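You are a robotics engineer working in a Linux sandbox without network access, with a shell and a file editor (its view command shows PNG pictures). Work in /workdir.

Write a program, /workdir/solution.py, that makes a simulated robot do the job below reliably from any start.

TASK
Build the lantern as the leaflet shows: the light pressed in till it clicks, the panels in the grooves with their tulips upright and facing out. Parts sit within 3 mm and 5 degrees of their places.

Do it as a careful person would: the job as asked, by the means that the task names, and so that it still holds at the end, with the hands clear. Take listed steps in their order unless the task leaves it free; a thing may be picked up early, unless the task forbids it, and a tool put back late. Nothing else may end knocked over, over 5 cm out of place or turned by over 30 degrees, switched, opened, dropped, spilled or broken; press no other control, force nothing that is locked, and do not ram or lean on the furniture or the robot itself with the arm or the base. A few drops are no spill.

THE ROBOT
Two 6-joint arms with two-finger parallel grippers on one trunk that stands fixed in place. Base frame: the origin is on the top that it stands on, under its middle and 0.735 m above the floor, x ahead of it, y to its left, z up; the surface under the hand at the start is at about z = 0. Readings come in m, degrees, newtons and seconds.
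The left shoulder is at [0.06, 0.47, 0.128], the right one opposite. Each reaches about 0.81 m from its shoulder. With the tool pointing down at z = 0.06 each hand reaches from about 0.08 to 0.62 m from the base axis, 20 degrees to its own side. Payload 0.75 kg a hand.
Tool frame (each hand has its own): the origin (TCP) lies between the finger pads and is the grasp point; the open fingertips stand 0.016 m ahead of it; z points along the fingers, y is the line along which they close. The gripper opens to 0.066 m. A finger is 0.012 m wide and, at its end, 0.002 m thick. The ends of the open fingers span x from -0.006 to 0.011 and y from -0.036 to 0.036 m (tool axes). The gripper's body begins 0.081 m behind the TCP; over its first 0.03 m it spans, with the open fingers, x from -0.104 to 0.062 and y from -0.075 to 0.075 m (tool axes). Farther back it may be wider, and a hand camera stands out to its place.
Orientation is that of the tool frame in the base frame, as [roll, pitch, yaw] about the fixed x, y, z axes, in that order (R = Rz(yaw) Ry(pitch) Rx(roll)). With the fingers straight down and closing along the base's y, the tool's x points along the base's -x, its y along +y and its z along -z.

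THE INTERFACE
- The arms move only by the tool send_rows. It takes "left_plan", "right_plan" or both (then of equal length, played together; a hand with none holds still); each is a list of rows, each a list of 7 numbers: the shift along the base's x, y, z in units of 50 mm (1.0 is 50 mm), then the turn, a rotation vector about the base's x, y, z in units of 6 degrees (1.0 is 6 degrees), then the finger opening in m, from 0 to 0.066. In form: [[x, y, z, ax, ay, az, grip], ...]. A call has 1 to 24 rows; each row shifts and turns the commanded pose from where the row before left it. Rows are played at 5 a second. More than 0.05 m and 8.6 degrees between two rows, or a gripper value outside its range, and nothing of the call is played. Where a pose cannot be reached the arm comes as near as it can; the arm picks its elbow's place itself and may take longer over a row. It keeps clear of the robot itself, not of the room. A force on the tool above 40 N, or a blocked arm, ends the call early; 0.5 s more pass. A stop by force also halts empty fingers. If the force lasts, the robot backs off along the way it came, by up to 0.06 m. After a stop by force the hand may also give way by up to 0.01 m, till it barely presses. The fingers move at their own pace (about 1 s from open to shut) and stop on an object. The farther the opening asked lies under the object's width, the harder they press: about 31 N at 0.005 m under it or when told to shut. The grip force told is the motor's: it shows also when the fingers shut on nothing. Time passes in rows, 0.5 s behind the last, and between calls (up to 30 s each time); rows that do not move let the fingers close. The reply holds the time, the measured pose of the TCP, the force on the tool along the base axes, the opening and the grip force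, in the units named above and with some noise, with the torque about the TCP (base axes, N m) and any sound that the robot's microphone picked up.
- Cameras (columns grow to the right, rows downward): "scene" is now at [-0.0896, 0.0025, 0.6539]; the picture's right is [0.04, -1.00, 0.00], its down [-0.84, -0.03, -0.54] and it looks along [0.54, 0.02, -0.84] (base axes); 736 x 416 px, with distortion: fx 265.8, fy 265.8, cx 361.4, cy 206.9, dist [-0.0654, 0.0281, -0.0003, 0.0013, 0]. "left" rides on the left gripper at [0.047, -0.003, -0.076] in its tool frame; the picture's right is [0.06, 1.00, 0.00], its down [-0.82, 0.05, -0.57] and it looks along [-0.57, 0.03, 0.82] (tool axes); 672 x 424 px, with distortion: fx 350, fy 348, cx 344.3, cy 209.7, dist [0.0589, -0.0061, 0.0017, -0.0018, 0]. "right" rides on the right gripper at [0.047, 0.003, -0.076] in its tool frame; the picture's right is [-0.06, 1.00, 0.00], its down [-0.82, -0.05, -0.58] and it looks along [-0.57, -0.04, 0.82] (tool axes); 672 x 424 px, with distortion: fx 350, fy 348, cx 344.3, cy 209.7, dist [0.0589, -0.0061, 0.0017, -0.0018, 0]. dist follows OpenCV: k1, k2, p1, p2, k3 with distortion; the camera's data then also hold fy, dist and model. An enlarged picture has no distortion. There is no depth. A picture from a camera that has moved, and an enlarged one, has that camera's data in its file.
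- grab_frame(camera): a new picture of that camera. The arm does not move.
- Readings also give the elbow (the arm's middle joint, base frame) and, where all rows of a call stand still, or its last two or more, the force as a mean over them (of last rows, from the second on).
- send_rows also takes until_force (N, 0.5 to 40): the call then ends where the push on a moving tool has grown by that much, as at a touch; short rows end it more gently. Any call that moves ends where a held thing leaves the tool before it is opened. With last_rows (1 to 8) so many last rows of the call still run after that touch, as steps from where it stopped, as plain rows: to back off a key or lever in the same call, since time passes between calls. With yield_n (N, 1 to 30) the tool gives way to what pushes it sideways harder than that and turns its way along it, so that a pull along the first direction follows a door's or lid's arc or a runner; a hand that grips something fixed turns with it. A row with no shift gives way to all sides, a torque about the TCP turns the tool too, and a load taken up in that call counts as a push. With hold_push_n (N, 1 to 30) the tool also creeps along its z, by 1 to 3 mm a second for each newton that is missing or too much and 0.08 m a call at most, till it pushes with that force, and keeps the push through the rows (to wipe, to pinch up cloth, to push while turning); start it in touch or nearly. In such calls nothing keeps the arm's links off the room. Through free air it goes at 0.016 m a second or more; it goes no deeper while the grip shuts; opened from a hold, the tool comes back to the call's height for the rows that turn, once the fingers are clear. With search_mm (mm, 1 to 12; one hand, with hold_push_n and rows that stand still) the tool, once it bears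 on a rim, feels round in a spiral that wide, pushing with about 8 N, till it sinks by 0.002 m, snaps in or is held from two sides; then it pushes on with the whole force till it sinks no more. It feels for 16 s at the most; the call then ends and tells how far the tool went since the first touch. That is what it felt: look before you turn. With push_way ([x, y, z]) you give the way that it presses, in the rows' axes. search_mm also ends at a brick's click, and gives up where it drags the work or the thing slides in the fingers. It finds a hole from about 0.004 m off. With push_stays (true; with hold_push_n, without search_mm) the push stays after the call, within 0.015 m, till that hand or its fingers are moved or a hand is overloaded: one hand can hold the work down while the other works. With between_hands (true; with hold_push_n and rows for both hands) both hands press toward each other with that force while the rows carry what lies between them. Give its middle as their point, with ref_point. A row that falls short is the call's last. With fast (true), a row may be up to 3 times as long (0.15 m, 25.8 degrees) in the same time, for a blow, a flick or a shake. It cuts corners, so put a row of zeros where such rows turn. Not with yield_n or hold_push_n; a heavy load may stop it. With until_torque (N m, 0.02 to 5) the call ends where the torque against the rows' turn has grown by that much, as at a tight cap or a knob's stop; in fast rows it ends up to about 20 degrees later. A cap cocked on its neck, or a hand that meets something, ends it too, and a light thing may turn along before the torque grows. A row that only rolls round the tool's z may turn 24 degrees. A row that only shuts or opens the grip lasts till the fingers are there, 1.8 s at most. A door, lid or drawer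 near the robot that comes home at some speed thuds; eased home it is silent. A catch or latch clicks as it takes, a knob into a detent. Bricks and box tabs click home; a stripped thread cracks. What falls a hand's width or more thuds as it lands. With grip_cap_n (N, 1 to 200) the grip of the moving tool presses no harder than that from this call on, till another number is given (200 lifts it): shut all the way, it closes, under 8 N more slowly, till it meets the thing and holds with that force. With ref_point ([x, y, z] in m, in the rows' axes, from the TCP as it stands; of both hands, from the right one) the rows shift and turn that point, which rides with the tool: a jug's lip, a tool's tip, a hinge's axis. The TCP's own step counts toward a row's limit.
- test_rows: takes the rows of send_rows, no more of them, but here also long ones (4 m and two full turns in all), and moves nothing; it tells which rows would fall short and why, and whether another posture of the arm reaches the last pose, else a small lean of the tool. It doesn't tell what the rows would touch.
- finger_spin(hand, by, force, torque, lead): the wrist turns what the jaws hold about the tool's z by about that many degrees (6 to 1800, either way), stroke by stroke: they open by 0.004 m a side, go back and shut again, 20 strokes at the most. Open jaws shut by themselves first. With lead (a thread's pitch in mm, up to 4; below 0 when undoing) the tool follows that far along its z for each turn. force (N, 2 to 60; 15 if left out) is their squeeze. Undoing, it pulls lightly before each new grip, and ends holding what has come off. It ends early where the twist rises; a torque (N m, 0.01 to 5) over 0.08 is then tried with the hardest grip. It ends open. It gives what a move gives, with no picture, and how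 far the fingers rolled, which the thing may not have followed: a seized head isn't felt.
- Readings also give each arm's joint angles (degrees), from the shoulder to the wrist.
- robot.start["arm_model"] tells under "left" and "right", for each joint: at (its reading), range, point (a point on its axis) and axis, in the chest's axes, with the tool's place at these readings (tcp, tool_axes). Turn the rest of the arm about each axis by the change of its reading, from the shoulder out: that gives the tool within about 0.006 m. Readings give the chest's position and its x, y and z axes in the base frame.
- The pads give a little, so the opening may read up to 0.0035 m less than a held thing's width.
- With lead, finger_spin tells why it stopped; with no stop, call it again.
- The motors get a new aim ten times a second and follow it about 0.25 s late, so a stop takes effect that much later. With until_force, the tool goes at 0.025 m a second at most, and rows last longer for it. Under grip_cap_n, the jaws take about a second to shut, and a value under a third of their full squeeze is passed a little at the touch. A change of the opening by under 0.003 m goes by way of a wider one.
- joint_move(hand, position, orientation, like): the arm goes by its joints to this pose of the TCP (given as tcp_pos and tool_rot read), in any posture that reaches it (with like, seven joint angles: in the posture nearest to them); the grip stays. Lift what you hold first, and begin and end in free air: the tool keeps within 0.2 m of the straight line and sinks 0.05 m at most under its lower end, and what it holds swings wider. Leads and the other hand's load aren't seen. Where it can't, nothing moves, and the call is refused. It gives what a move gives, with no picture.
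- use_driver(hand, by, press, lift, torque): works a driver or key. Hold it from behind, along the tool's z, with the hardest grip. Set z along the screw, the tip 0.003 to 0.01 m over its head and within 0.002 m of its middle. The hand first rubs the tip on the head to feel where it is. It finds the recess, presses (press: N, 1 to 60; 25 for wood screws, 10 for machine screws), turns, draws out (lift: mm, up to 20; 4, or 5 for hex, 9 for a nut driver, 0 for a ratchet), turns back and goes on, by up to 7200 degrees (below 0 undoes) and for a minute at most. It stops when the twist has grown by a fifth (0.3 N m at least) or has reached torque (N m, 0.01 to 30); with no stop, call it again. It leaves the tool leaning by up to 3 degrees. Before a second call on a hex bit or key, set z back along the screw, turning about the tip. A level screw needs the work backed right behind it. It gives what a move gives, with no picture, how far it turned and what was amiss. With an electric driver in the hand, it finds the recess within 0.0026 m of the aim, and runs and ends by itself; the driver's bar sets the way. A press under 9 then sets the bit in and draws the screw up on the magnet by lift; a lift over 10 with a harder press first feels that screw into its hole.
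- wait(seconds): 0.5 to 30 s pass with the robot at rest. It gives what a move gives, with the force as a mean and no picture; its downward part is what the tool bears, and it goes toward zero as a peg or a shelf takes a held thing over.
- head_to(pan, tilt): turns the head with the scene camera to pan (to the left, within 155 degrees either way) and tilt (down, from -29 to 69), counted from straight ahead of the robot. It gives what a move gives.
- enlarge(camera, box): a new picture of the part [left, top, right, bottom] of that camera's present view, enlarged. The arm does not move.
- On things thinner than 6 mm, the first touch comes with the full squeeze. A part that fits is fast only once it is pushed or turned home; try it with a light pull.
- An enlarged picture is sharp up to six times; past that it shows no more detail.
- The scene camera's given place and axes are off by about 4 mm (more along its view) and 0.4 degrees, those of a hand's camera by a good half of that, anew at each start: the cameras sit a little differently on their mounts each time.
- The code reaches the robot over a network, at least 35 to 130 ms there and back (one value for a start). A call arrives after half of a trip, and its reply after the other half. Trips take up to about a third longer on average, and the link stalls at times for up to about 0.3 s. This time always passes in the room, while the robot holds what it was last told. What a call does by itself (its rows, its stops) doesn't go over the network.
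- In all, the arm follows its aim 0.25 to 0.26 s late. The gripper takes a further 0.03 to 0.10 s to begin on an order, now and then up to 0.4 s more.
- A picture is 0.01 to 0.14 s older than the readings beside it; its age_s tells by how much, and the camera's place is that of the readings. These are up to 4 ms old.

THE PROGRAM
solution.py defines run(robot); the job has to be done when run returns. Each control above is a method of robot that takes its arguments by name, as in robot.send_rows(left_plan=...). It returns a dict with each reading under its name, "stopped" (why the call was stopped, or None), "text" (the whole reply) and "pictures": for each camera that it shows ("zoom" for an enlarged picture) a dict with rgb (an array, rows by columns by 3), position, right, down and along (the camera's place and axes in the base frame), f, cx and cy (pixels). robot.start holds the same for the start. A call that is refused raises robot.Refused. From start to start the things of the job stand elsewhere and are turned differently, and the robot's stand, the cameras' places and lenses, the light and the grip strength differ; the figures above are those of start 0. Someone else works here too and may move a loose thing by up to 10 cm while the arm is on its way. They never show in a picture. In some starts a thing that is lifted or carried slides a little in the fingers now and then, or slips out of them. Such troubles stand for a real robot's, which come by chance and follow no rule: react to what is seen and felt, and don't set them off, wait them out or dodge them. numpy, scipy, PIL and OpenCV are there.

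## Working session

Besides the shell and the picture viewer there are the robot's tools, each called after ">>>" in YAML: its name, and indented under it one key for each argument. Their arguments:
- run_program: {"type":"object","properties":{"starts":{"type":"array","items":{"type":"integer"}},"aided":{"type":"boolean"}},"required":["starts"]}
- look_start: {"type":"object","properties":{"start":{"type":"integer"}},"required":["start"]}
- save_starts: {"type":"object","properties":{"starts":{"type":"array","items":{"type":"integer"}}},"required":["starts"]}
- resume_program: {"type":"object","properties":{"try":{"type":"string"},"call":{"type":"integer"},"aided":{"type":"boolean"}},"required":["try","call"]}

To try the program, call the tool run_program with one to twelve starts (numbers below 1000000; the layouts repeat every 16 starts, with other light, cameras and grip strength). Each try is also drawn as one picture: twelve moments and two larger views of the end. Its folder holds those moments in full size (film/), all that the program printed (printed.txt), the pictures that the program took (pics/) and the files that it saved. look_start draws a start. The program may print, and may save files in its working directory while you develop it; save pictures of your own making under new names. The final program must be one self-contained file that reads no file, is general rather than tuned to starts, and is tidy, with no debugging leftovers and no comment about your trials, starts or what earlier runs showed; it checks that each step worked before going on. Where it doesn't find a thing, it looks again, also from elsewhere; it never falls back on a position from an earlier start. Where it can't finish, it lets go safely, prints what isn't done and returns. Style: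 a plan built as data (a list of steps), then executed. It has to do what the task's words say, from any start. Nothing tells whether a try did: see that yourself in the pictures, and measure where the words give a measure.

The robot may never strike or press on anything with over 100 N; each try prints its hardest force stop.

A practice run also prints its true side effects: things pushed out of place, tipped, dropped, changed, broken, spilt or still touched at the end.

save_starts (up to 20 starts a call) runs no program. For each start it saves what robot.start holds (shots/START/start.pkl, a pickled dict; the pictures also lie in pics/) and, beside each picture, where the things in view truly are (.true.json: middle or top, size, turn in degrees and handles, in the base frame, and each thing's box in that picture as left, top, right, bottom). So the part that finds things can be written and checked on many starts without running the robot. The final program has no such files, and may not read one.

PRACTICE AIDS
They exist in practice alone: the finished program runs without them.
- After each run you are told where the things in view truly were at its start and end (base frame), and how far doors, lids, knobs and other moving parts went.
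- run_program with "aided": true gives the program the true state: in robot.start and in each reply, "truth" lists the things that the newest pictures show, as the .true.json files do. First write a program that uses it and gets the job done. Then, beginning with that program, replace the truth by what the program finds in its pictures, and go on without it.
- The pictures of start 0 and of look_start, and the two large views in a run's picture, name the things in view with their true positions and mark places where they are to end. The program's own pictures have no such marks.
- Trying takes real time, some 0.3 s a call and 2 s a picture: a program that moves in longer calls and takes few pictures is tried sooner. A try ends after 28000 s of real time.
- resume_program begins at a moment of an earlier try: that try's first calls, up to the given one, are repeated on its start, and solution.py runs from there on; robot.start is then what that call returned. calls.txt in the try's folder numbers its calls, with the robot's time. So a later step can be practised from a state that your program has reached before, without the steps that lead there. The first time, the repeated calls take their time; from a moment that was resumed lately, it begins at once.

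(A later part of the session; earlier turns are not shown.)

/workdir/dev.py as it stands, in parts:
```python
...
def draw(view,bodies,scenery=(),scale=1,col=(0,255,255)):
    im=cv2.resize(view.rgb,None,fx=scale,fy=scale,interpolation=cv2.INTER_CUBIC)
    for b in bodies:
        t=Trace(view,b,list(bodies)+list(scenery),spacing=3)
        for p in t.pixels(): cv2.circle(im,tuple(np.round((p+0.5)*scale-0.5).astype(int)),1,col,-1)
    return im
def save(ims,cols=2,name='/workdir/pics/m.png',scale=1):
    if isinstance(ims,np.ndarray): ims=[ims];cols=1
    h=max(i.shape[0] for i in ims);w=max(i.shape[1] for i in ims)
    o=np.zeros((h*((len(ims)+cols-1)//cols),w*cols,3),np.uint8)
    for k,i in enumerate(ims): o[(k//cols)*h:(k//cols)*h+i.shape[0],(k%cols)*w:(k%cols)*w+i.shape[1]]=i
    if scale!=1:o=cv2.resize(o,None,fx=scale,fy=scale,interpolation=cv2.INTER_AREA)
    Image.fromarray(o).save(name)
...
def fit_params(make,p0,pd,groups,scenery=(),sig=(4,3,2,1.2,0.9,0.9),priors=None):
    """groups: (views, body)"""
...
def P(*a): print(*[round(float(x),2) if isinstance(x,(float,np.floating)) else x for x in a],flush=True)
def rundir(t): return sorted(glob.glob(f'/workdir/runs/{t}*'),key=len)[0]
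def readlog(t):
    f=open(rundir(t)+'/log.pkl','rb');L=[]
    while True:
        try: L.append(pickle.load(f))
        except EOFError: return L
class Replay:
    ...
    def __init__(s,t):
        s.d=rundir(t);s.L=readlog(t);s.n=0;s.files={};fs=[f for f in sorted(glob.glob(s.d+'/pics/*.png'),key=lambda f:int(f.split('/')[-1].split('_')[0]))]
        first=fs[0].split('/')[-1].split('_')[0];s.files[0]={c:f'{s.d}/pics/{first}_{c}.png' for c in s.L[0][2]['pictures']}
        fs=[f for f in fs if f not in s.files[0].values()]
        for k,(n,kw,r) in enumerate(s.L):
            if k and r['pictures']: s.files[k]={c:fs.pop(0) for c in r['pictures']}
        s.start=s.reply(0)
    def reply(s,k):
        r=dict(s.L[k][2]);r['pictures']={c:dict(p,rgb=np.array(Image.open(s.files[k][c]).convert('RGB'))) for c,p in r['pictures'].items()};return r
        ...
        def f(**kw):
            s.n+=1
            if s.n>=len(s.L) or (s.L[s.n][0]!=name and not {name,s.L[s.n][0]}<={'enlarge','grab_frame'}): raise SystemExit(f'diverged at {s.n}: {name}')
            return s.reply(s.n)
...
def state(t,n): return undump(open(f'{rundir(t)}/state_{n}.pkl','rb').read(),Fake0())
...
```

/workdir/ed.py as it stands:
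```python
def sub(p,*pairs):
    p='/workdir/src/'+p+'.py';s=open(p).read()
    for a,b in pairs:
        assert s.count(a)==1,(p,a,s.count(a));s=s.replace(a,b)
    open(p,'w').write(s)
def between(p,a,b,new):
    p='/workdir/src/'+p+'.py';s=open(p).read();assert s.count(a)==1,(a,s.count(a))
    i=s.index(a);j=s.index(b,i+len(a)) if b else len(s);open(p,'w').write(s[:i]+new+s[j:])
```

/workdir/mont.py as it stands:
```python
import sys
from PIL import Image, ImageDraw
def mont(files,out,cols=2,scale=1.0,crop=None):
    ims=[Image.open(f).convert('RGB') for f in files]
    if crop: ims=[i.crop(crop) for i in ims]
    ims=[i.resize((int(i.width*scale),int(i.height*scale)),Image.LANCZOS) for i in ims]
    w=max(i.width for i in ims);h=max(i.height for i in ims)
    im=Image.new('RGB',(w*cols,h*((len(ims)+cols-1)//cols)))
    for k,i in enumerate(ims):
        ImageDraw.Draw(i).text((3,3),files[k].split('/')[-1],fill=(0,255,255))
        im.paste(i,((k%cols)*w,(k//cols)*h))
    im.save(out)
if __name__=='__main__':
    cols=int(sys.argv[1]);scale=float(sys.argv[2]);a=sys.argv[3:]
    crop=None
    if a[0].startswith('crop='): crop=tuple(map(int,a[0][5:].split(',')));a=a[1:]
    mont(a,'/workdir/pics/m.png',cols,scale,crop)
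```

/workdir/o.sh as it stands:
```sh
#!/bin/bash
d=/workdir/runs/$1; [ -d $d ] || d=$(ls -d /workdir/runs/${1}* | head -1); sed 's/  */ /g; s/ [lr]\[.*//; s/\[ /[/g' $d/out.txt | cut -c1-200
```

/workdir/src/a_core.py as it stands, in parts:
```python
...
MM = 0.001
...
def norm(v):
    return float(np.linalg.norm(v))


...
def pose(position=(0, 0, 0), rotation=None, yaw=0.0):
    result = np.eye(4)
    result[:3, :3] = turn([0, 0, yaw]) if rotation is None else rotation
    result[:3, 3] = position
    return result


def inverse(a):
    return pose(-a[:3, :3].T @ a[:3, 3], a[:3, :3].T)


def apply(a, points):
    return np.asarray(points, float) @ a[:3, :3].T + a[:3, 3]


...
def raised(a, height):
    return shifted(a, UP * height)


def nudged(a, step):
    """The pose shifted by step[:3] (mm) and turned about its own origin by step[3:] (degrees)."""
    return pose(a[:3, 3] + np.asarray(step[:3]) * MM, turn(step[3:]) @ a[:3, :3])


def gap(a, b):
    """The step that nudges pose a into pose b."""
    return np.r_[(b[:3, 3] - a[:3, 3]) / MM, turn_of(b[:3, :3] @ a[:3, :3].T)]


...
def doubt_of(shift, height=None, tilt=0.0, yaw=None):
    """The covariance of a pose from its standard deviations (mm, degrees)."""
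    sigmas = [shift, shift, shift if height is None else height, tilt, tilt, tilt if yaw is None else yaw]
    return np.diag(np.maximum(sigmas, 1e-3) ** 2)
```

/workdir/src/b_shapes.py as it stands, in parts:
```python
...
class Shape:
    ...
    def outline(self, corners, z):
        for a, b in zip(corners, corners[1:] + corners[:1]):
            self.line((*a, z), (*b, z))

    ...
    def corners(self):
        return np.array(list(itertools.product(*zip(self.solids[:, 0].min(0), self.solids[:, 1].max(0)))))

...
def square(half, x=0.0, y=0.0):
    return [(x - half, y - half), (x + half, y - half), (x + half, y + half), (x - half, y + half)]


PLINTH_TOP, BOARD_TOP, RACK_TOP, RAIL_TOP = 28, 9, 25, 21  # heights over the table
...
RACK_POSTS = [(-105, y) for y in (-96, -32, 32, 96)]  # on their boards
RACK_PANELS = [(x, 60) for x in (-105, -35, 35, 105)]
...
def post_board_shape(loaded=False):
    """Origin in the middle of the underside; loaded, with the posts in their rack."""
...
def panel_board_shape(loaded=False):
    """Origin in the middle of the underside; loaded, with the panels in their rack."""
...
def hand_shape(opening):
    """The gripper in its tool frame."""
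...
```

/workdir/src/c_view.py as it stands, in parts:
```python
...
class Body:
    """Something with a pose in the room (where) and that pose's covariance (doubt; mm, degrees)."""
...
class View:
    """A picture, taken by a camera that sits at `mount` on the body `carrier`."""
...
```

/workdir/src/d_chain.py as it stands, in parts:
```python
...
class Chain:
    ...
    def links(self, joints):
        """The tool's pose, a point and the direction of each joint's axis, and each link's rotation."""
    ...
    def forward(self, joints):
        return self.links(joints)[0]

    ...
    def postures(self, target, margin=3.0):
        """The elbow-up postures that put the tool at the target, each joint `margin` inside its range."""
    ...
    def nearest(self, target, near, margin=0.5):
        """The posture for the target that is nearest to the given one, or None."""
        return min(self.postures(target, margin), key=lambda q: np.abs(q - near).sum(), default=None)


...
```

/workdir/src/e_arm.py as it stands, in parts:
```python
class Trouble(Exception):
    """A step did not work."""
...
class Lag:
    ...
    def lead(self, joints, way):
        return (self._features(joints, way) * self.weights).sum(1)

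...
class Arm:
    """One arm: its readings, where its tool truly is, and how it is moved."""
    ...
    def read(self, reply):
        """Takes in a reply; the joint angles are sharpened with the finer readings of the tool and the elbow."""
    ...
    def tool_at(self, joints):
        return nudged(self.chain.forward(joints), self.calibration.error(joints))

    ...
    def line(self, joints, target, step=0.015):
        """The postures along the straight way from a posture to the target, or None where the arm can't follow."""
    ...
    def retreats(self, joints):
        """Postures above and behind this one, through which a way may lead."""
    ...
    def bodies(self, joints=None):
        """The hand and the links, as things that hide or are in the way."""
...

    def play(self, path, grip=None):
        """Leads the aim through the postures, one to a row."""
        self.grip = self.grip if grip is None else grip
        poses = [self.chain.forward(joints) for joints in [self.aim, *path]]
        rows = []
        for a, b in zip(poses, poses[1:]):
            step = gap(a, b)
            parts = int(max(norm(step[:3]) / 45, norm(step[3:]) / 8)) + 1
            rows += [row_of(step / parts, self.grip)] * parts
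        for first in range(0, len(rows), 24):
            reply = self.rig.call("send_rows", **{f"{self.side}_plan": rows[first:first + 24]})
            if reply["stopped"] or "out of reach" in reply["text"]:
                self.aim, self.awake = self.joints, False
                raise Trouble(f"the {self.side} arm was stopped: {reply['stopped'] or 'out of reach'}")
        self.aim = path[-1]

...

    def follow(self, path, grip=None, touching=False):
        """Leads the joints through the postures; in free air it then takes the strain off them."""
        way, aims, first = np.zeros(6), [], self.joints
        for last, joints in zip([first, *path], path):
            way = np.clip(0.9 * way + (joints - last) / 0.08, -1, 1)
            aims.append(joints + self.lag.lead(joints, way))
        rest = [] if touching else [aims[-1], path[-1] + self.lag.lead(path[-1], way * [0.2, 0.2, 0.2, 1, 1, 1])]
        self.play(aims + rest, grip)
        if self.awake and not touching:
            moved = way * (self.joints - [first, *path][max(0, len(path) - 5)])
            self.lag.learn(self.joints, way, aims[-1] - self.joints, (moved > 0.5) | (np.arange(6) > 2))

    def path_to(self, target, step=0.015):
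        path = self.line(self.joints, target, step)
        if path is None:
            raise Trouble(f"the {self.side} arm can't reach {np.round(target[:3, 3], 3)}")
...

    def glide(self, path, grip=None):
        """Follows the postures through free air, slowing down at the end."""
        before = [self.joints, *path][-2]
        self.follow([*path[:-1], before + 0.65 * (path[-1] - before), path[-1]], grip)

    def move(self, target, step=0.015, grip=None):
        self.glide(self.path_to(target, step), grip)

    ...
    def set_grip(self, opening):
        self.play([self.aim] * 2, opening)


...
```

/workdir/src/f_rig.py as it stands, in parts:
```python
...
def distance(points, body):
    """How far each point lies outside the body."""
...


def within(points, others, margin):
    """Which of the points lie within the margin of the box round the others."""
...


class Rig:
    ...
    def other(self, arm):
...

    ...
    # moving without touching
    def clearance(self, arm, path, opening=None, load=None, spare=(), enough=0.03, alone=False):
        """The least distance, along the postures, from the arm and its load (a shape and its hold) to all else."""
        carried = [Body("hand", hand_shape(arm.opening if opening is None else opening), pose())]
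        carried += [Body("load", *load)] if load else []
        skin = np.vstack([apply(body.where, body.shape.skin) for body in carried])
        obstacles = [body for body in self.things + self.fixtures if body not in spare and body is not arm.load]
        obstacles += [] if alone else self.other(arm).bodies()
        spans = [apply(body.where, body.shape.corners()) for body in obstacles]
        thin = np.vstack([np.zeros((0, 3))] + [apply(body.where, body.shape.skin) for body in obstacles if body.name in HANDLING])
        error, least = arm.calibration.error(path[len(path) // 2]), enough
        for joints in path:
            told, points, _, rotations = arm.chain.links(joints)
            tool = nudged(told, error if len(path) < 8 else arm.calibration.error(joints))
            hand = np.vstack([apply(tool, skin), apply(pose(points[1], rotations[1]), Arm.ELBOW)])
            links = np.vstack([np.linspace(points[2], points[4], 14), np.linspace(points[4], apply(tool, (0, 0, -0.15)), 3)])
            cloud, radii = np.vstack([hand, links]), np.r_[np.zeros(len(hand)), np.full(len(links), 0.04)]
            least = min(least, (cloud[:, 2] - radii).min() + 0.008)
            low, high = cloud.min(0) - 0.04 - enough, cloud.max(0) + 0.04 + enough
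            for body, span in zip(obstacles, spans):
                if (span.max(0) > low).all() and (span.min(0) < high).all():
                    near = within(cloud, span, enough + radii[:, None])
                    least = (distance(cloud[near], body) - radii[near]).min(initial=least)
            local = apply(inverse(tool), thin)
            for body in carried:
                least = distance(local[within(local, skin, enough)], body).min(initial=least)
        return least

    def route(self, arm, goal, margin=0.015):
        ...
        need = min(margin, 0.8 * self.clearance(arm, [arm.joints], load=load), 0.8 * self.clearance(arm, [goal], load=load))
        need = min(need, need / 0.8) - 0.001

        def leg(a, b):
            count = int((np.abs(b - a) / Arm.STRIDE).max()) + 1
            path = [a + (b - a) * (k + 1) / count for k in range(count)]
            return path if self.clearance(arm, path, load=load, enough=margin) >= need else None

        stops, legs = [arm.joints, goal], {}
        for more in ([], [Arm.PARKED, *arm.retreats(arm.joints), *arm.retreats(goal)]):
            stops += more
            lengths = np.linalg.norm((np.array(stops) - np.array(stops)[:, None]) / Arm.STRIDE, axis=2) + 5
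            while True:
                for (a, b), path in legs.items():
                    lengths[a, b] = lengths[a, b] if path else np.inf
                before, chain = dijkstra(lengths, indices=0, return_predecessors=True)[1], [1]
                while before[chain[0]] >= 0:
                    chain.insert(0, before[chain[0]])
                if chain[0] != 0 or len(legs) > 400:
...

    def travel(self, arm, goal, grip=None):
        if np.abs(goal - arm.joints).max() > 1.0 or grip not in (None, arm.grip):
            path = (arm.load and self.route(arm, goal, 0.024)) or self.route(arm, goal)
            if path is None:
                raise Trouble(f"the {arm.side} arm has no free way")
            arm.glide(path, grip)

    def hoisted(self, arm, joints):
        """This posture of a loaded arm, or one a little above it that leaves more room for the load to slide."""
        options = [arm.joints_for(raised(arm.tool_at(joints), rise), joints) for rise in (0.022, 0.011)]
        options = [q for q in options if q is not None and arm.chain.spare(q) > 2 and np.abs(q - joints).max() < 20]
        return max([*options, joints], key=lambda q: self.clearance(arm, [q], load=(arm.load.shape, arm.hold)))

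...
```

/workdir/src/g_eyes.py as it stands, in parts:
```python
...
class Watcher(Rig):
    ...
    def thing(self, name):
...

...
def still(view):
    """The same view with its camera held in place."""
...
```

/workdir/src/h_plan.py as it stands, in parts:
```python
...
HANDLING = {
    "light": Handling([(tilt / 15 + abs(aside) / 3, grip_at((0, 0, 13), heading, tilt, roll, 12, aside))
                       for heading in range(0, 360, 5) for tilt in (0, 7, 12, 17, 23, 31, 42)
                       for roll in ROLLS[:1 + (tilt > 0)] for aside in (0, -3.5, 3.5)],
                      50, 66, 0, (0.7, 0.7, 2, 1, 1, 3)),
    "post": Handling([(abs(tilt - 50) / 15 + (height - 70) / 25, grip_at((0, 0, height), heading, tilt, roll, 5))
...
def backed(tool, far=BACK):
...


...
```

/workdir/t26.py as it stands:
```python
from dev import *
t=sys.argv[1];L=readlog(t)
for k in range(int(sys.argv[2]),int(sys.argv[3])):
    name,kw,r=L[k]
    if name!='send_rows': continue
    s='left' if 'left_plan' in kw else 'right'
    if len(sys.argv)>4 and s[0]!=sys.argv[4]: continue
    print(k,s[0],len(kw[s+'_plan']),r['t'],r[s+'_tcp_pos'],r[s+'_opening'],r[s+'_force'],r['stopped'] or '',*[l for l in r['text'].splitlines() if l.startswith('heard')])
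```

```bash
cd /workdir && cat > t28.py <<'E'
from dev import *
t='026_start102';L=readlog(t);rig=state(t,380);arm=rig.arms[1]
q=arm.aim;T=arm.chain.forward(q)
pan=[b for b in rig.things if b not in rig.fitted and b.name in('panel','panel board')]
print(arm.joints.round())
for k in (383,384):
  for i,row in enumerate(L[k][1]['right_plan']):
    T=nudged(T,np.array(row[:6])*[50,50,50,6,6,6]);q=arm.chain.nearest(T,q);j=q-arm.lag.lead(q,np.zeros(6))
    tool=arm.tool_at(j);sk=hand_shape(.022).skin;d=np.array([distance(apply(tool,sk),b) for b in pan]);a,b=np.unravel_index(d.argmin(),d.shape)
    pts=arm.chain.links(j)[1];ln=np.vstack([np.linspace(pts[2],pts[4],14),np.linspace(pts[4],apply(tool,(0,0,-.15)),3)]);e=np.array([distance(ln,b) for b in pan]).min(0)
    if i%2: print(k,i,j.round(),(tool[:3,3]/MM).round(),'hand',round(d.min()/MM),a,(sk[b]/MM).round(),'link',round(e.min()/MM),e.argmin())
  arm.read(L[k][2]);print('read',arm.joints.round(1),j.round(1))
E
python3 t28.py
```

```text
[ 40.  30.  62.  47.  80. -89.]
383 1 [ 40.  25.  62.  47.  80. -89.] [372. -29. 269.] hand 134 2 [ 64.  11. -80.] link 228 16
383 3 [ 40.  20.  62.  47.  80. -89.] [361. -37. 311.] hand 172 2 [ 64.  11. -80.] link 266 16
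383 5 [ 40.  19.  62.  45.  80. -86.] [355. -41. 319.] hand 182 2 [ 64.  11. -80.] link 277 16
383 7 [ 41.  20.  62.  42.  82. -75.] [352. -43. 295.] hand 166 2 [ 64. -11. -80.] link 260 16
383 9 [ 42.  21.  62.  38.  84. -62.] [347. -48. 273.] hand 151 1 [11. 11. 16.] link 248 16
383 11 [ 44.  22.  62.  33.  87. -48.] [344. -55. 253.] hand 128 1 [ 11. -17.  16.] link 237 16
383 13 [ 45.  23.  62.  29.  89. -34.] [340. -62. 234.] hand 105 1 [ 11. -17.  16.] link 226 16
383 15 [ 46.  24.  62.  24.  92. -20.] [337. -71. 217.] hand 83 1 [ 11. -17.  16.] link 216 16
383 17 [47. 25. 62. 20. 94. -6.] [335. -80. 202.] hand 64 1 [ 11. -17.  16.] link 206 16
383 19 [48. 26. 62. 15. 96.  8.] [333. -90. 189.] hand 48 1 [ 11. -17.  16.] link 198 16
383 21 [49. 27. 63. 11. 99. 21.] [ 331. -100.  177.] hand 34 1 [  3. -17.  16.] link 190 16
383 23 [ 50.  28.  63.   6. 101.  35.] [ 331. -110.  168.] hand 20 1 [ -5. -17.  16.] link 182 16
read [ 50.2  27.4  62.2   6.4 101.1  34.8] [ 50.3  28.2  62.6   6.5 101.1  35.2]
384 1 [ 51.  29.  63.   2. 103.  49.] [ 330. -120.  160.] hand 11 1 [ -5. -17.  16.] link 176 16
384 3 [ 53.  30.  63.  -2. 106.  63.] [ 330. -130.  154.] hand 6 1 [ -5. -11.  16.] link 169 16
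384 5 [ 54.  31.  63.  -7. 108.  77.] [ 330. -140.  150.] hand 3 1 [-5. 11. 16.] link 163 16
384 7 [ 55.  32.  63. -11. 111.  90.] [ 331. -148.  148.] hand -1 1 [ 3. 11. 16.] link 157 16
384 9 [ 56.  33.  63. -16. 113. 104.] [ 331. -156.  147.] hand -1 1 [11. 11.  6.] link 152 16
384 11 [ 57.  34.  63. -20. 115. 118.] [ 332. -163.  148.] hand 2 1 [11. 11. 16.] link 147 16
384 13 [ 58.  35.  63. -25. 118. 132.] [ 332. -169.  150.] hand 6 1 [11. 11. 16.] link 143 16
384 15 [ 59.  36.  63. -27. 119. 139.] [ 332. -171.  151.] hand 8 1 [11. 11. 16.] link 142 16
384 17 [ 59.  35.  63. -27. 119. 139.] [ 333. -172.  156.] hand 9 1 [11. 11. 16.] link 146 16
read [ 59.7  34.6  62.3 -27.  119.  138.3] [ 58.7  35.3  62.8 -27.  118.8 138.8]
```

```bash
cd /workdir && cat > /tmp/e.py <<'E'
from ed import *
between('f_rig','    def clearance(self','    def hoisted(','''    def clearances(self, arm, path, opening=None, load=None, spare=(), enough=0.03, alone=False):
        """For each posture, the least distance from the arm and its load (a shape and its hold) to all else."""
        carried = [Body("hand", hand_shape(arm.opening if opening is None else opening), pose())]
        carried += [Body("load", *load)] if load else []
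        skin = np.vstack([apply(body.where, body.shape.skin) for body in carried])
        obstacles = [body for body in self.things + self.fixtures if body not in spare and body is not arm.load]
        obstacles += [] if alone else self.other(arm).bodies()
        spans = np.array([apply(body.where, body.shape.corners()) for body in obstacles])
        thin = [apply(body.where, body.shape.skin) for body in obstacles if body.name in HANDLING]
        thin, error = np.vstack([np.zeros((0, 3)), *thin]), arm.calibration.error(path[len(path) // 2])
        for joints in path:
            told, points, _, rotations = arm.chain.links(joints)
            tool = nudged(told, error if len(path) < 8 else arm.calibration.error(joints))
            hand = np.vstack([apply(tool, skin), apply(pose(points[1], rotations[1]), Arm.ELBOW)])
            links = np.vstack([np.linspace(points[2], points[4], 14), np.linspace(points[4], apply(tool, (0, 0, -0.15)), 3)])
            cloud, radii = np.vstack([hand, links]), np.r_[np.zeros(len(hand)), np.full(len(links), 0.04)]
            least = min(enough, (cloud[:, 2] - radii).min() + 0.008)
            low, high = (cloud.T - radii).min(1) - enough, (cloud.T + radii).max(1) + enough
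            for k in np.flatnonzero(((spans.max(1) > low) & (spans.min(1) < high)).all(1)):
                near = within(cloud, spans[k], enough + radii[:, None])
                least = (distance(cloud[near], obstacles[k]) - radii[near]).min(initial=least)
            local = apply(inverse(tool), thin)
            for body in carried:
                least = distance(local[within(local, skin, enough)], body).min(initial=least)
            yield least

    def clearance(self, arm, path, *how, **named):
        return min(self.clearances(arm, path, *how, **named))

    def route(self, arm, goal):
        """Postures that lead the arm to the goal posture, or None. The way is nowhere much tighter than at its ends,
        widens from them as soon as it can, and is taken in shorter steps where it is tight."""
        load = (arm.load.shape, arm.hold) if arm.load else None
        stops, legs = [arm.joints, goal], {}
        ends = np.array(list(self.clearances(arm, stops, load=load)))
        ends = np.minimum(ends, 0.8 * ends) - 1 * MM

        def leg(a, b):
            """What the straight way between two postures costs beyond its length, and its postures."""
            path = np.linspace(a, b, int((np.abs(b - a) / Arm.STRIDE).max()) + 2)
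            rooms = np.array(list(itertools.takewhile(lambda room: room >= min(0.014, *ends),
                                                      self.clearances(arm, path[1:], load=load))))
            if len(rooms) < len(path) - 1:
                return np.inf, None
            away = (np.abs(path[1:, None] - np.array(stops[:2])) / Arm.STRIDE).max(2)
            lack = np.maximum(0, np.minimum(0.025, (ends + 2.5 * MM * away).min(1)) - rooms)
            return lack.sum() / MM, [q for p, q, room in zip(path, path[1:], rooms)
                                     for q in ([(p + q) / 2, q] if room < 0.015 else [q])]

        for more in ([], [Arm.PARKED, *arm.retreats(arm.joints), *arm.retreats(goal)]):
            stops += more
            lengths = np.linalg.norm((np.array(stops) - np.array(stops)[:, None]) / Arm.STRIDE, axis=2) + 5
            while True:
                costs = lengths.copy()
                for pair, (cost, _) in legs.items():
                    costs[pair] += cost
                before, chain = dijkstra(costs, indices=0, return_predecessors=True)[1], [1]
                while before[chain[0]] >= 0:
                    chain.insert(0, before[chain[0]])
                pairs = list(zip(chain, chain[1:]))
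                unknown = [pair for pair in pairs[-1:] + pairs[:-1] if pair not in legs]
                if not unknown:
                    break
                legs[unknown[0]] = leg(*(stops[k] for k in unknown[0]))
        return [joints for pair in pairs for joints in legs[pair][1]] or None

    def travel(self, arm, goal, grip=None):
        if np.abs(goal - arm.joints).max() > 1.0 or grip not in (None, arm.grip):
            path = self.route(arm, goal)
            if path is None:
                raise Trouble(f"the {arm.side} arm has no free way")
            arm.glide(path, grip)

''')
sub('f_rig',('''        stops, legs = [arm.joints, goal], {}
        ends = np.array(list(self.clearances(arm, stops, load=load)))
''','''        stops = np.array([arm.joints, goal, Arm.PARKED, *arm.retreats(arm.joints), *arm.retreats(goal)])
        ends = np.array(list(self.clearances(arm, stops[:2], load=load)))
'''),('np.array(stops[:2])) / Arm','stops[:2]) / Arm'))
between('f_rig','        for more in ([], [Arm.PARKED','    def travel(','''        costs, legs = np.linalg.norm((stops - stops[:, None]) / Arm.STRIDE, axis=2) + 5, {}
        while True:
            before, chain = dijkstra(costs, indices=0, return_predecessors=True)[1], [1]
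            while before[chain[0]] >= 0:
                chain.insert(0, before[chain[0]])
            pairs = list(zip(chain, chain[1:]))
            unknown = next((pair for pair in pairs[-1:] + pairs[:-1] if pair not in legs), None)
            if unknown is None:
                P('  route',len(legs),chain,round(sum(costs[p] for p in pairs)),(ends/MM).round())
                return [joints for pair in pairs for joints in legs[pair]] or None
            cost, legs[unknown] = leg(*stops[list(unknown)])
            costs[unknown] += cost

''')
E
PYTHONPATH=. python3 /tmp/e.py && cat > t29.py <<'E'
from dev import *
def test(rig,arm,goal):
    t0=time.process_time();p=rig.route(arm,goal);load=(arm.load.shape,arm.hold) if arm.load else None
    print('%.1fs'%(time.process_time()-t0),p and [round(c/MM) for c in rig.clearances(arm,p,load=load)])
rig=state('026_start102',380);r2=state('026_start102',387);arm=rig.arms[1];m=r2.move
rig.arms[0].joints=Arm.PARKED
test(rig,arm,arm.line(m.start,backed(arm.tool_at(m.start)))[-1])
rig=state('026_start113',80);m=rig.move;arm=m.arm;print(arm.joints.round())
h=rig.hoisted(arm,arm.joints);print(h.round());test(rig,arm,h)
test(rig,arm,arm.line(m.end,raised(arm.tool_at(m.end),.046))[-1])
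test(rig,arm,Arm.PARKED)
E
python3 t29.py
```

```text
  route 15 [np.int32(0), np.int32(20), 1] 57 [22. 16.]
0.6s [30, 30, 30, 28, 25, 24, 25, 27, 30, 30, 30, 30, 30, 30, 30, 30, 30, 30, 30, 30, 30, 30, 30, 30, 30, 30, 30, 30, 30, 30, 30, 30, 30, 30, 30, 30, 30, 30, 30, 22]
[ 64. -21. 147.  -8.  69. 152.]
[ 64. -21. 147.  -8.  69. 152.]
  route 1 [np.int32(0), 1] 5 [7. 7.]
0.0s [10, 10]
  route 83 [1] 0 [ 7. 23.]
1.0s None
  route 61 [1] 0 [ 7. 23.]
0.5s None
```

```bash
cd /workdir && cat > t30.py <<'E'
from dev import *
src=open('old/src_026/f_rig.py').read();ns=dict(globals());exec(src,ns)
t='026_start102';L=readlog(t)
rig=state(t,380);r2=state(t,387);arm=rig.arms[1];m=r2.move
for a in rig.arms:a.read(L[382][2])
goal=arm.line(m.start,backed(arm.tool_at(m.start)))[-1];print(goal,arm.opening)
p=ns['Rig'].route(rig,arm,goal);print(len(p))
print([round(c/MM) for c in rig.clearances(arm,p)])
print([round(c/MM) for c in rig.clearances(arm,p,.022)])
print(arm.lag.weights, arm.lag.lead(goal,np.ones(6))-arm.lag.lead(goal,np.zeros(6)))
arm.read(L[384][2]);print(arm.joints,rig.clearance(arm,[arm.joints]))
E
python3 t30.py
```

```text
[ 58.62  35.18  62.7  -26.85 118.71 138.59] 0.0659
38
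[30, 30, 30, 30, 30, 30, 30, 30, 30, 30, 30, 30, 30, 30, 30, 30, 30, 30, 30, 30, 29, 26, 23, 21, 20, 19, 20, 21, 22, 19, 16, 14, 17, 20, 23, 22, 21, 22]
[30, 30, 30, 30, 30, 30, 30, 30, 30, 30, 30, 30, 30, 30, 30, 30, 30, 30, 30, 30, 30, 30, 26, 21, 17, 14, 12, 10, 4, 0, -3, 0, -1, 1, 4, 6, 8, 10]
[[ 0.    0.22  0.    0.11]
 [ 1.3   0.19  0.66 -0.24]
 [ 1.35  0.16  0.71  0.21]
 [ 1.39  0.06  1.77  0.03]
 [ 4.29  0.14 -0.35 -0.25]
 [ 0.    0.22 -0.    0.18]] [0.22 0.72 0.39 0.12 0.12 0.22]
[ 59.67  34.58  62.32 -26.98 119.03 138.32] 0.008643474120024244
```

```bash
cd /workdir && cat > /tmp/e.py <<'E'
from ed import *
between('f_rig','    def travel(','    def hoisted(','''    def travel(self, arm, goal, grip=None):
        """Takes the arm to the posture and the grip, with the fingers no wider on the way than they have to be."""
        if grip is not None and grip < arm.grip:
            arm.set_grip(grip)
        if np.abs(goal - arm.joints).max() > 1.0:
            path = self.route(arm, goal)
            if path is None:
                raise Trouble(f"the {arm.side} arm has no free way")
            arm.glide(path)
        if grip is not None and grip > arm.grip:
            arm.set_grip(grip)

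''')
sub('f_rig',('room >= min(0.014, *ends),','room >= min(*ends, *ends / 2),'),
('''            lack = np.maximum(0, np.minimum(0.025, (ends + 2.5 * MM * away).min(1)) - rooms)
            return lack.sum() / MM, [q for p, q, room in zip(path, path[1:], rooms)
                                     for q in ([(p + q) / 2, q] if room < 0.015 else [q])]
''','''            lack = np.maximum(0, np.minimum(0.025, (ends + 2.5 * MM * away).min(1)) - rooms)
            steps = [[(before + after) / 2, after] if room < 0.015 else [after]
                     for before, after, room in zip(path, path[1:], rooms)]
            return 10 * (lack / np.maximum(rooms, MM)).sum(), sum(steps, [])
'''),
("len(legs),chain,round","len(legs),len(chain),round"))
sub('e_arm',('''    def play(self, path, grip=None):
        """Leads the aim through the postures, one to a row."""
        self.grip = self.grip if grip is None else grip
''','''    def play(self, path):
        """Leads the aim through the postures, one to a row."""
'''),('def follow(self, path, grip=None, touching=False)','def follow(self, path, touching=False)'),
('self.play(aims + rest, grip)','self.play(aims + rest)'),('def glide(self, path, grip=None)','def glide(self, path)'),
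('path[-1]], grip)','path[-1]])'),('def move(self, target, step=0.015, grip=None)','def move(self, target, step=0.015)'),
('self.glide(self.path_to(target, step), grip)','self.glide(self.path_to(target, step))'),
('        self.play([self.aim] * 2, opening)','        self.grip = opening\n        self.play([self.aim] * 2)'))
E
PYTHONPATH=. python3 /tmp/e.py && grep -n "grip=" src/*.py; python3 t29.py
```

```text
src/f_rig.py:142:    def travel(self, arm, goal, grip=None):
  route 14 3 56 [22. 16.]
0.6s [30, 30, 30, 28, 25, 24, 25, 27, 30, 30, 30, 30, 30, 30, 30, 30, 30, 30, 30, 30, 30, 30, 30, 30, 30, 30, 30, 30, 30, 30, 30, 30, 30, 30, 30, 30, 30, 30, 30, 22]
[ 64. -21. 147.  -8.  69. 152.]
[ 64. -21. 147.  -8.  69. 152.]
  route 1 2 5 [7. 7.]
0.0s [10, 10]
  route 117 4 206 [ 7. 23.]
2.2s [9, 8, 9, 9, 9, 8, 8, 8, 8, 7, 7, 7, 6, 6, 6, 6, 9, 11, 17, 21, 23, 25, 28, 30, 30, 30, 30, 29, 30, 30, 30, 30, 30, 30, 30, 30, 30, 30, 30, 30, 30, 30, 30, 30, 30, 30, 30, 30, 30]
  route 61 3 176 [ 7. 23.]
0.8s [8, 7, 5, 8, 8, 8, 7, 7, 7, 8, 8, 8, 9, 9, 10, 10, 11, 12, 13, 14, 16, 19, 22, 26, 30, 30, 30, 30, 30, 30, 30, 30, 30, 30, 30, 30, 30]
```

```bash
cd /workdir && python3 t26.py 026_start97 543 553 l; python3 t26.py 026_start99 50 59 r; ./o.sh 026_start97 | sed -n '/STEP set the frame/,/STEP put/p' | cut -c1-110 | head -24; cat > t31.py <<'E'
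from dev import *
ims=[]
for t,n in (('025_start66',58),('025_start64',579),('026_start97',551),('026_start99',57)):
    o=open(rundir(t)+'/out.txt').read().split('TROUBLE %d'%n)[1].split('take')[1];k=int(o.split('obs ')[1].split()[0])
    ims.append(np.array(Image.open(rundir(t)+'/o%03d.jpg'%k))[:416,:736])
save(ims,2,scale=.7)
E
python3 t31.py
```

```text
545 l 22 890.7 [0.3683, 0.2567, 0.0737] 0.0445 [-2.0, 1.5, -0.3] 
548 l 5 893.1 [0.3682, 0.2561, 0.0571] 0.0445 [-1.4, 0.9, -1.3] 
549 l 7 895.1 [0.368, 0.2557, 0.032] 0.0445 [-0.3, -1.0, -0.8] 
550 l 2 896.5 [0.3691, 0.2553, 0.0319] 0.0273 [0.7, -0.4, 0.8] 
551 l 9 899.0 [0.3702, 0.2545, 0.0608] 0.0 [0.0, -0.8, 0.1] stopped in row 9 (left hand): the held thing left the tool; the commanded pose is now the measured one
552 l 2 900.6 [0.3706, 0.2544, 0.0608] 0.0445 [0.4, 0.1, -0.6] 
51 r 5 129.8 [0.3102, -0.4528, 0.0594] 0.066 [2.1, 0.3, -1.4] 
52 r 7 131.8 [0.3092, -0.4532, 0.0342] 0.066 [0.8, -0.1, -0.8] 
53 r 2 133.2 [0.3092, -0.4532, 0.0342] 0.0481 [0.8, -0.4, -0.4] 
54 r 9 135.7 [0.3083, -0.4534, 0.063] 0.0481 [0.5, 0.6, -3.0] 
57 r 5 138.8 [0.3089, -0.4535, 0.0858] 0.0 [2.1, -0.6, 0.0] stopped in row 5 (right hand): the held thing left the tool; the commanded pose is now the measured one
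58 r 2 140.6 [0.3084, -0.4536, 0.0858] 0.066 [1.4, 0.7, 0.8] 
STEP set the frame on the pegs
take frame left 1.59 [34. 15. 110. 1. 57. -58.] [69. 22. 71. 1. 89. 67.]
 obs 547 frame 0.94 [0.1 0.1 -0.2 -0. -0. -0. ]
 trim 549 [0.3 -0.2 -0.2] -> [0.3 -0.2 -0.2] [0.1 0.3 0.1] 0
TROUBLE 551 set the frame on the pegs the left arm was stopped: stopped in row 9 (left hand): the held thing l
state 551 362 MB
 obs 555 plinth 0.85 [0.6 0.2 0. -0. -0. -0. ] 0.2s
 obs 556 post board 0.69 [2.8 -0.2 -0. -0. 0. -0.2] 0.4s
 obs 557 panel board 0.59 [-0. 0.1 -0. 0. 0. -0.1] 0.4s
 obs 558 lid 0.89 [-0.6 0.6 0.9 0.2 0. 0.1] 0.2s
 obs 562 frame 0.95 [-1. -0.9 1.1 -0. -0.1 -0. ] 0.3s
 obs 566 frame 0.93 [-0.1 -0.1 0.2 -0. -0. -0. ]
take frame left 1.53 [34. 15. 110. 1. 57. -58.] [69. 22. 71. 1. 89. 67.]
 obs 569 frame 0.94 [-0.1 -0. 0. -0. 0.1 0. ]
 trim 571 [-0.5 0.3 -0.2] -> [-0.5 0.3 -0.2] [0.1 0.1 0.1] 0
 obs 575 frame 0.93 [-0.6 -0.3 0.2 -0. -0. -0. ]
 obs 580 plinth 0.83 [0.6 -0.1 0. -0. -0. 0. ] 0.3s
 obs 583 frame 0.87 [0.4 -0.1 -0.1 -0.3 -0.2 0. ] post 0.73 [-0.1 0. 0.1 -0.2 -0. -0.1] post 0.91 [-0. 0.1 0. 
 trim 584 [-0.1 0.8 0.3] -> [-0.3 -0.1 0.5] [-0.2 -0.1 0. ] 3
 obs 590 frame 0.84 [0.1 -0. -0.1 -0.1 0.1 0. ] post 0.71 [0.1 -0.1 -0.1 -0. 0.1 -0.1] post 0.88 [0. 0. -0. 0.
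 obs 594 frame 0.88 [-0.1 0. -0.1 0.1 0. -0. ] post 0.74 [0.1 -0.1 0.2 0.1 0.1 -0.1] post 0.93 [0.1 -0.1 0. 0.
 stab [0.4 -0.7 -7.5 0.4 0.1 -0.1] [-1.1 3.2 0.6]
 push -1.0 [0.2 0.3 0.4 -0.2 -0.2 0.1] [4.1 -11.4 2.6]
 obs 601 frame 0.89 [-0.4 -0.4 0.3 -0. -0.2 0.1]
```

View /workdir/pics/m.png

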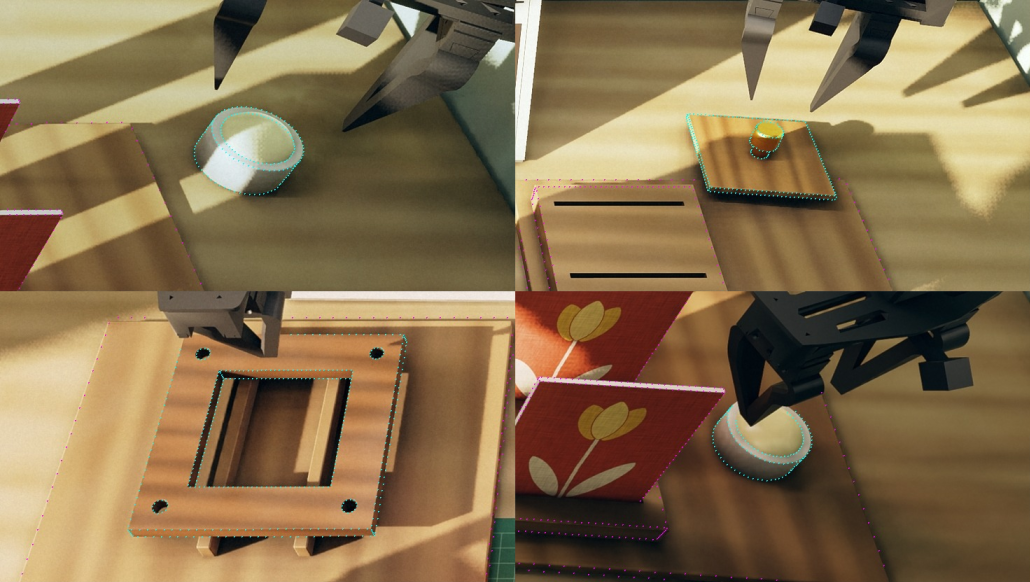

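```bash
cd /workdir && cat > t32.py <<'E'
from dev import *
for t in sorted(glob.glob('runs/026*')):
    t=t[5:];ns=sorted(int(f.split('_')[-1][:-4]) for f in glob.glob(rundir(t)+'/state_*'))
    o=[]
    for n in (ns[0],ns[-1]):
        r=state(t,n);pl=r.thing('plinth').where;b=r.thing('post board').where
        o.append(gap(pl@pose((.05,.28,-.028)),b)[[0,1,2,5]].round(1))
    print(t,*o,(pl[:3,3]/MM).round(1))
E
python3 t32.py; python3 mont.py 1 1.3 runs/026_start97/o556.jpg
```

```text
026_start100 [ 0.4  0.9 -0.   0. ] [-1.   1.  -0.4  0.4] [312.2 -72.9  28. ]
026_start102 [ 0.4  0.3  0.3 -0. ] [ 0.3  0.7 -0.3  0. ] [313.4  28.9  27.9]
026_start104 [ 0.1  0.2  0.2 -0. ] [-0.3  0.7 -0.3  0.1] [316.6  21.7  27.8]
026_start108 [ 0.1  0.3 -0.1  0. ] [ 0.5  0.4 -0.2 -0. ] [314.8 -20.4  27.5]
026_start113 [-0.3  0.2  0.1  0.1] [ 3.1 -0.2  0.3 -0.2] [220.5 -17.2  27.7]
026_start97 [-0.2  0.3  0.1  0.1] [ 2.  -0.3 -0.4 -0.2] [220.6 -18.1  28. ]
026_start98 [0.2 1.  0.  0.1] [-1.   0.9 -0.3  0.5] [317.7 -71.7  28.1]
026_start99 [ 0.4  0.9 -0.1  0.1] [-0.8  1.1 -0.4  0.4] [312.1 -72.1  27.8]
```

View /workdir/pics/m.png

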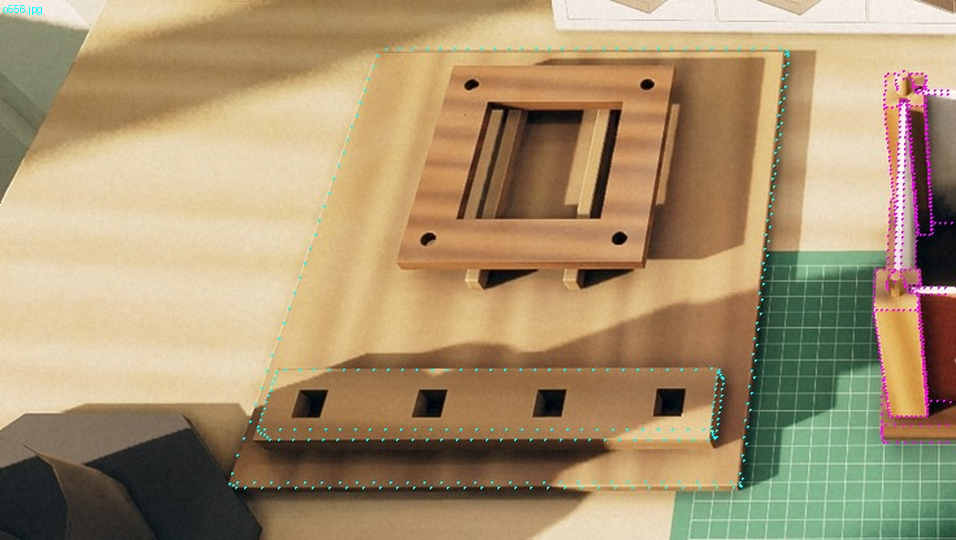

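```bash
cd /workdir && cat > t33.py <<'E'
from dev import *
def mk1(h,x0):
    s=post_board_shape()
    for x,y in RACK_POSTS: s.outline(square(h,x+x0,y),RACK_TOP)
    return s
def mk2(a,b,x0,y0):
    s=panel_board_shape()
    for x,y in RACK_PANELS: x+=x0;y+=y0;s.outline([(x-a,y-b),(x+a,y-b),(x+a,y+b),(x-a,y+b)],RACK_TOP)
    return s
ims=[]
for name,mk,p0,d in (('post board',mk1,[7.5,0],0),('panel board',mk2,[2,50,0,0],1)):
    G=[]
    for t,n,k in (('026_start97',551,556),('025_start64',579,None)):
        if k is None: k=int([l for l in open(rundir(t)+'/out.txt') if 'post board' in l][-1].split()[1])
        r=state(t,n);R=Replay(t);v=still(View(list(R.reply(k+d)['pictures'].values())[0],r.head));b=r.thing(name);b.doubt=doubt_of(.7,.3,.1,.2);G.append(([v],b))
    print(name,fit_params(mk,p0,[1.5]*len(p0),G,sig=(2,1.5,1.2,.9,.9)))
    ims+=[draw(v[0],[b]) for v,b in G]
save(ims,2)
E
python3 t33.py
```

```text
post board (array([ 7.69, -0.16]), array([0.07, 0.16]))
panel board (array([ 2.08, 49.93, -0.05, -0.33]), array([0.08, 0.15, 0.15, 0.18]))
```

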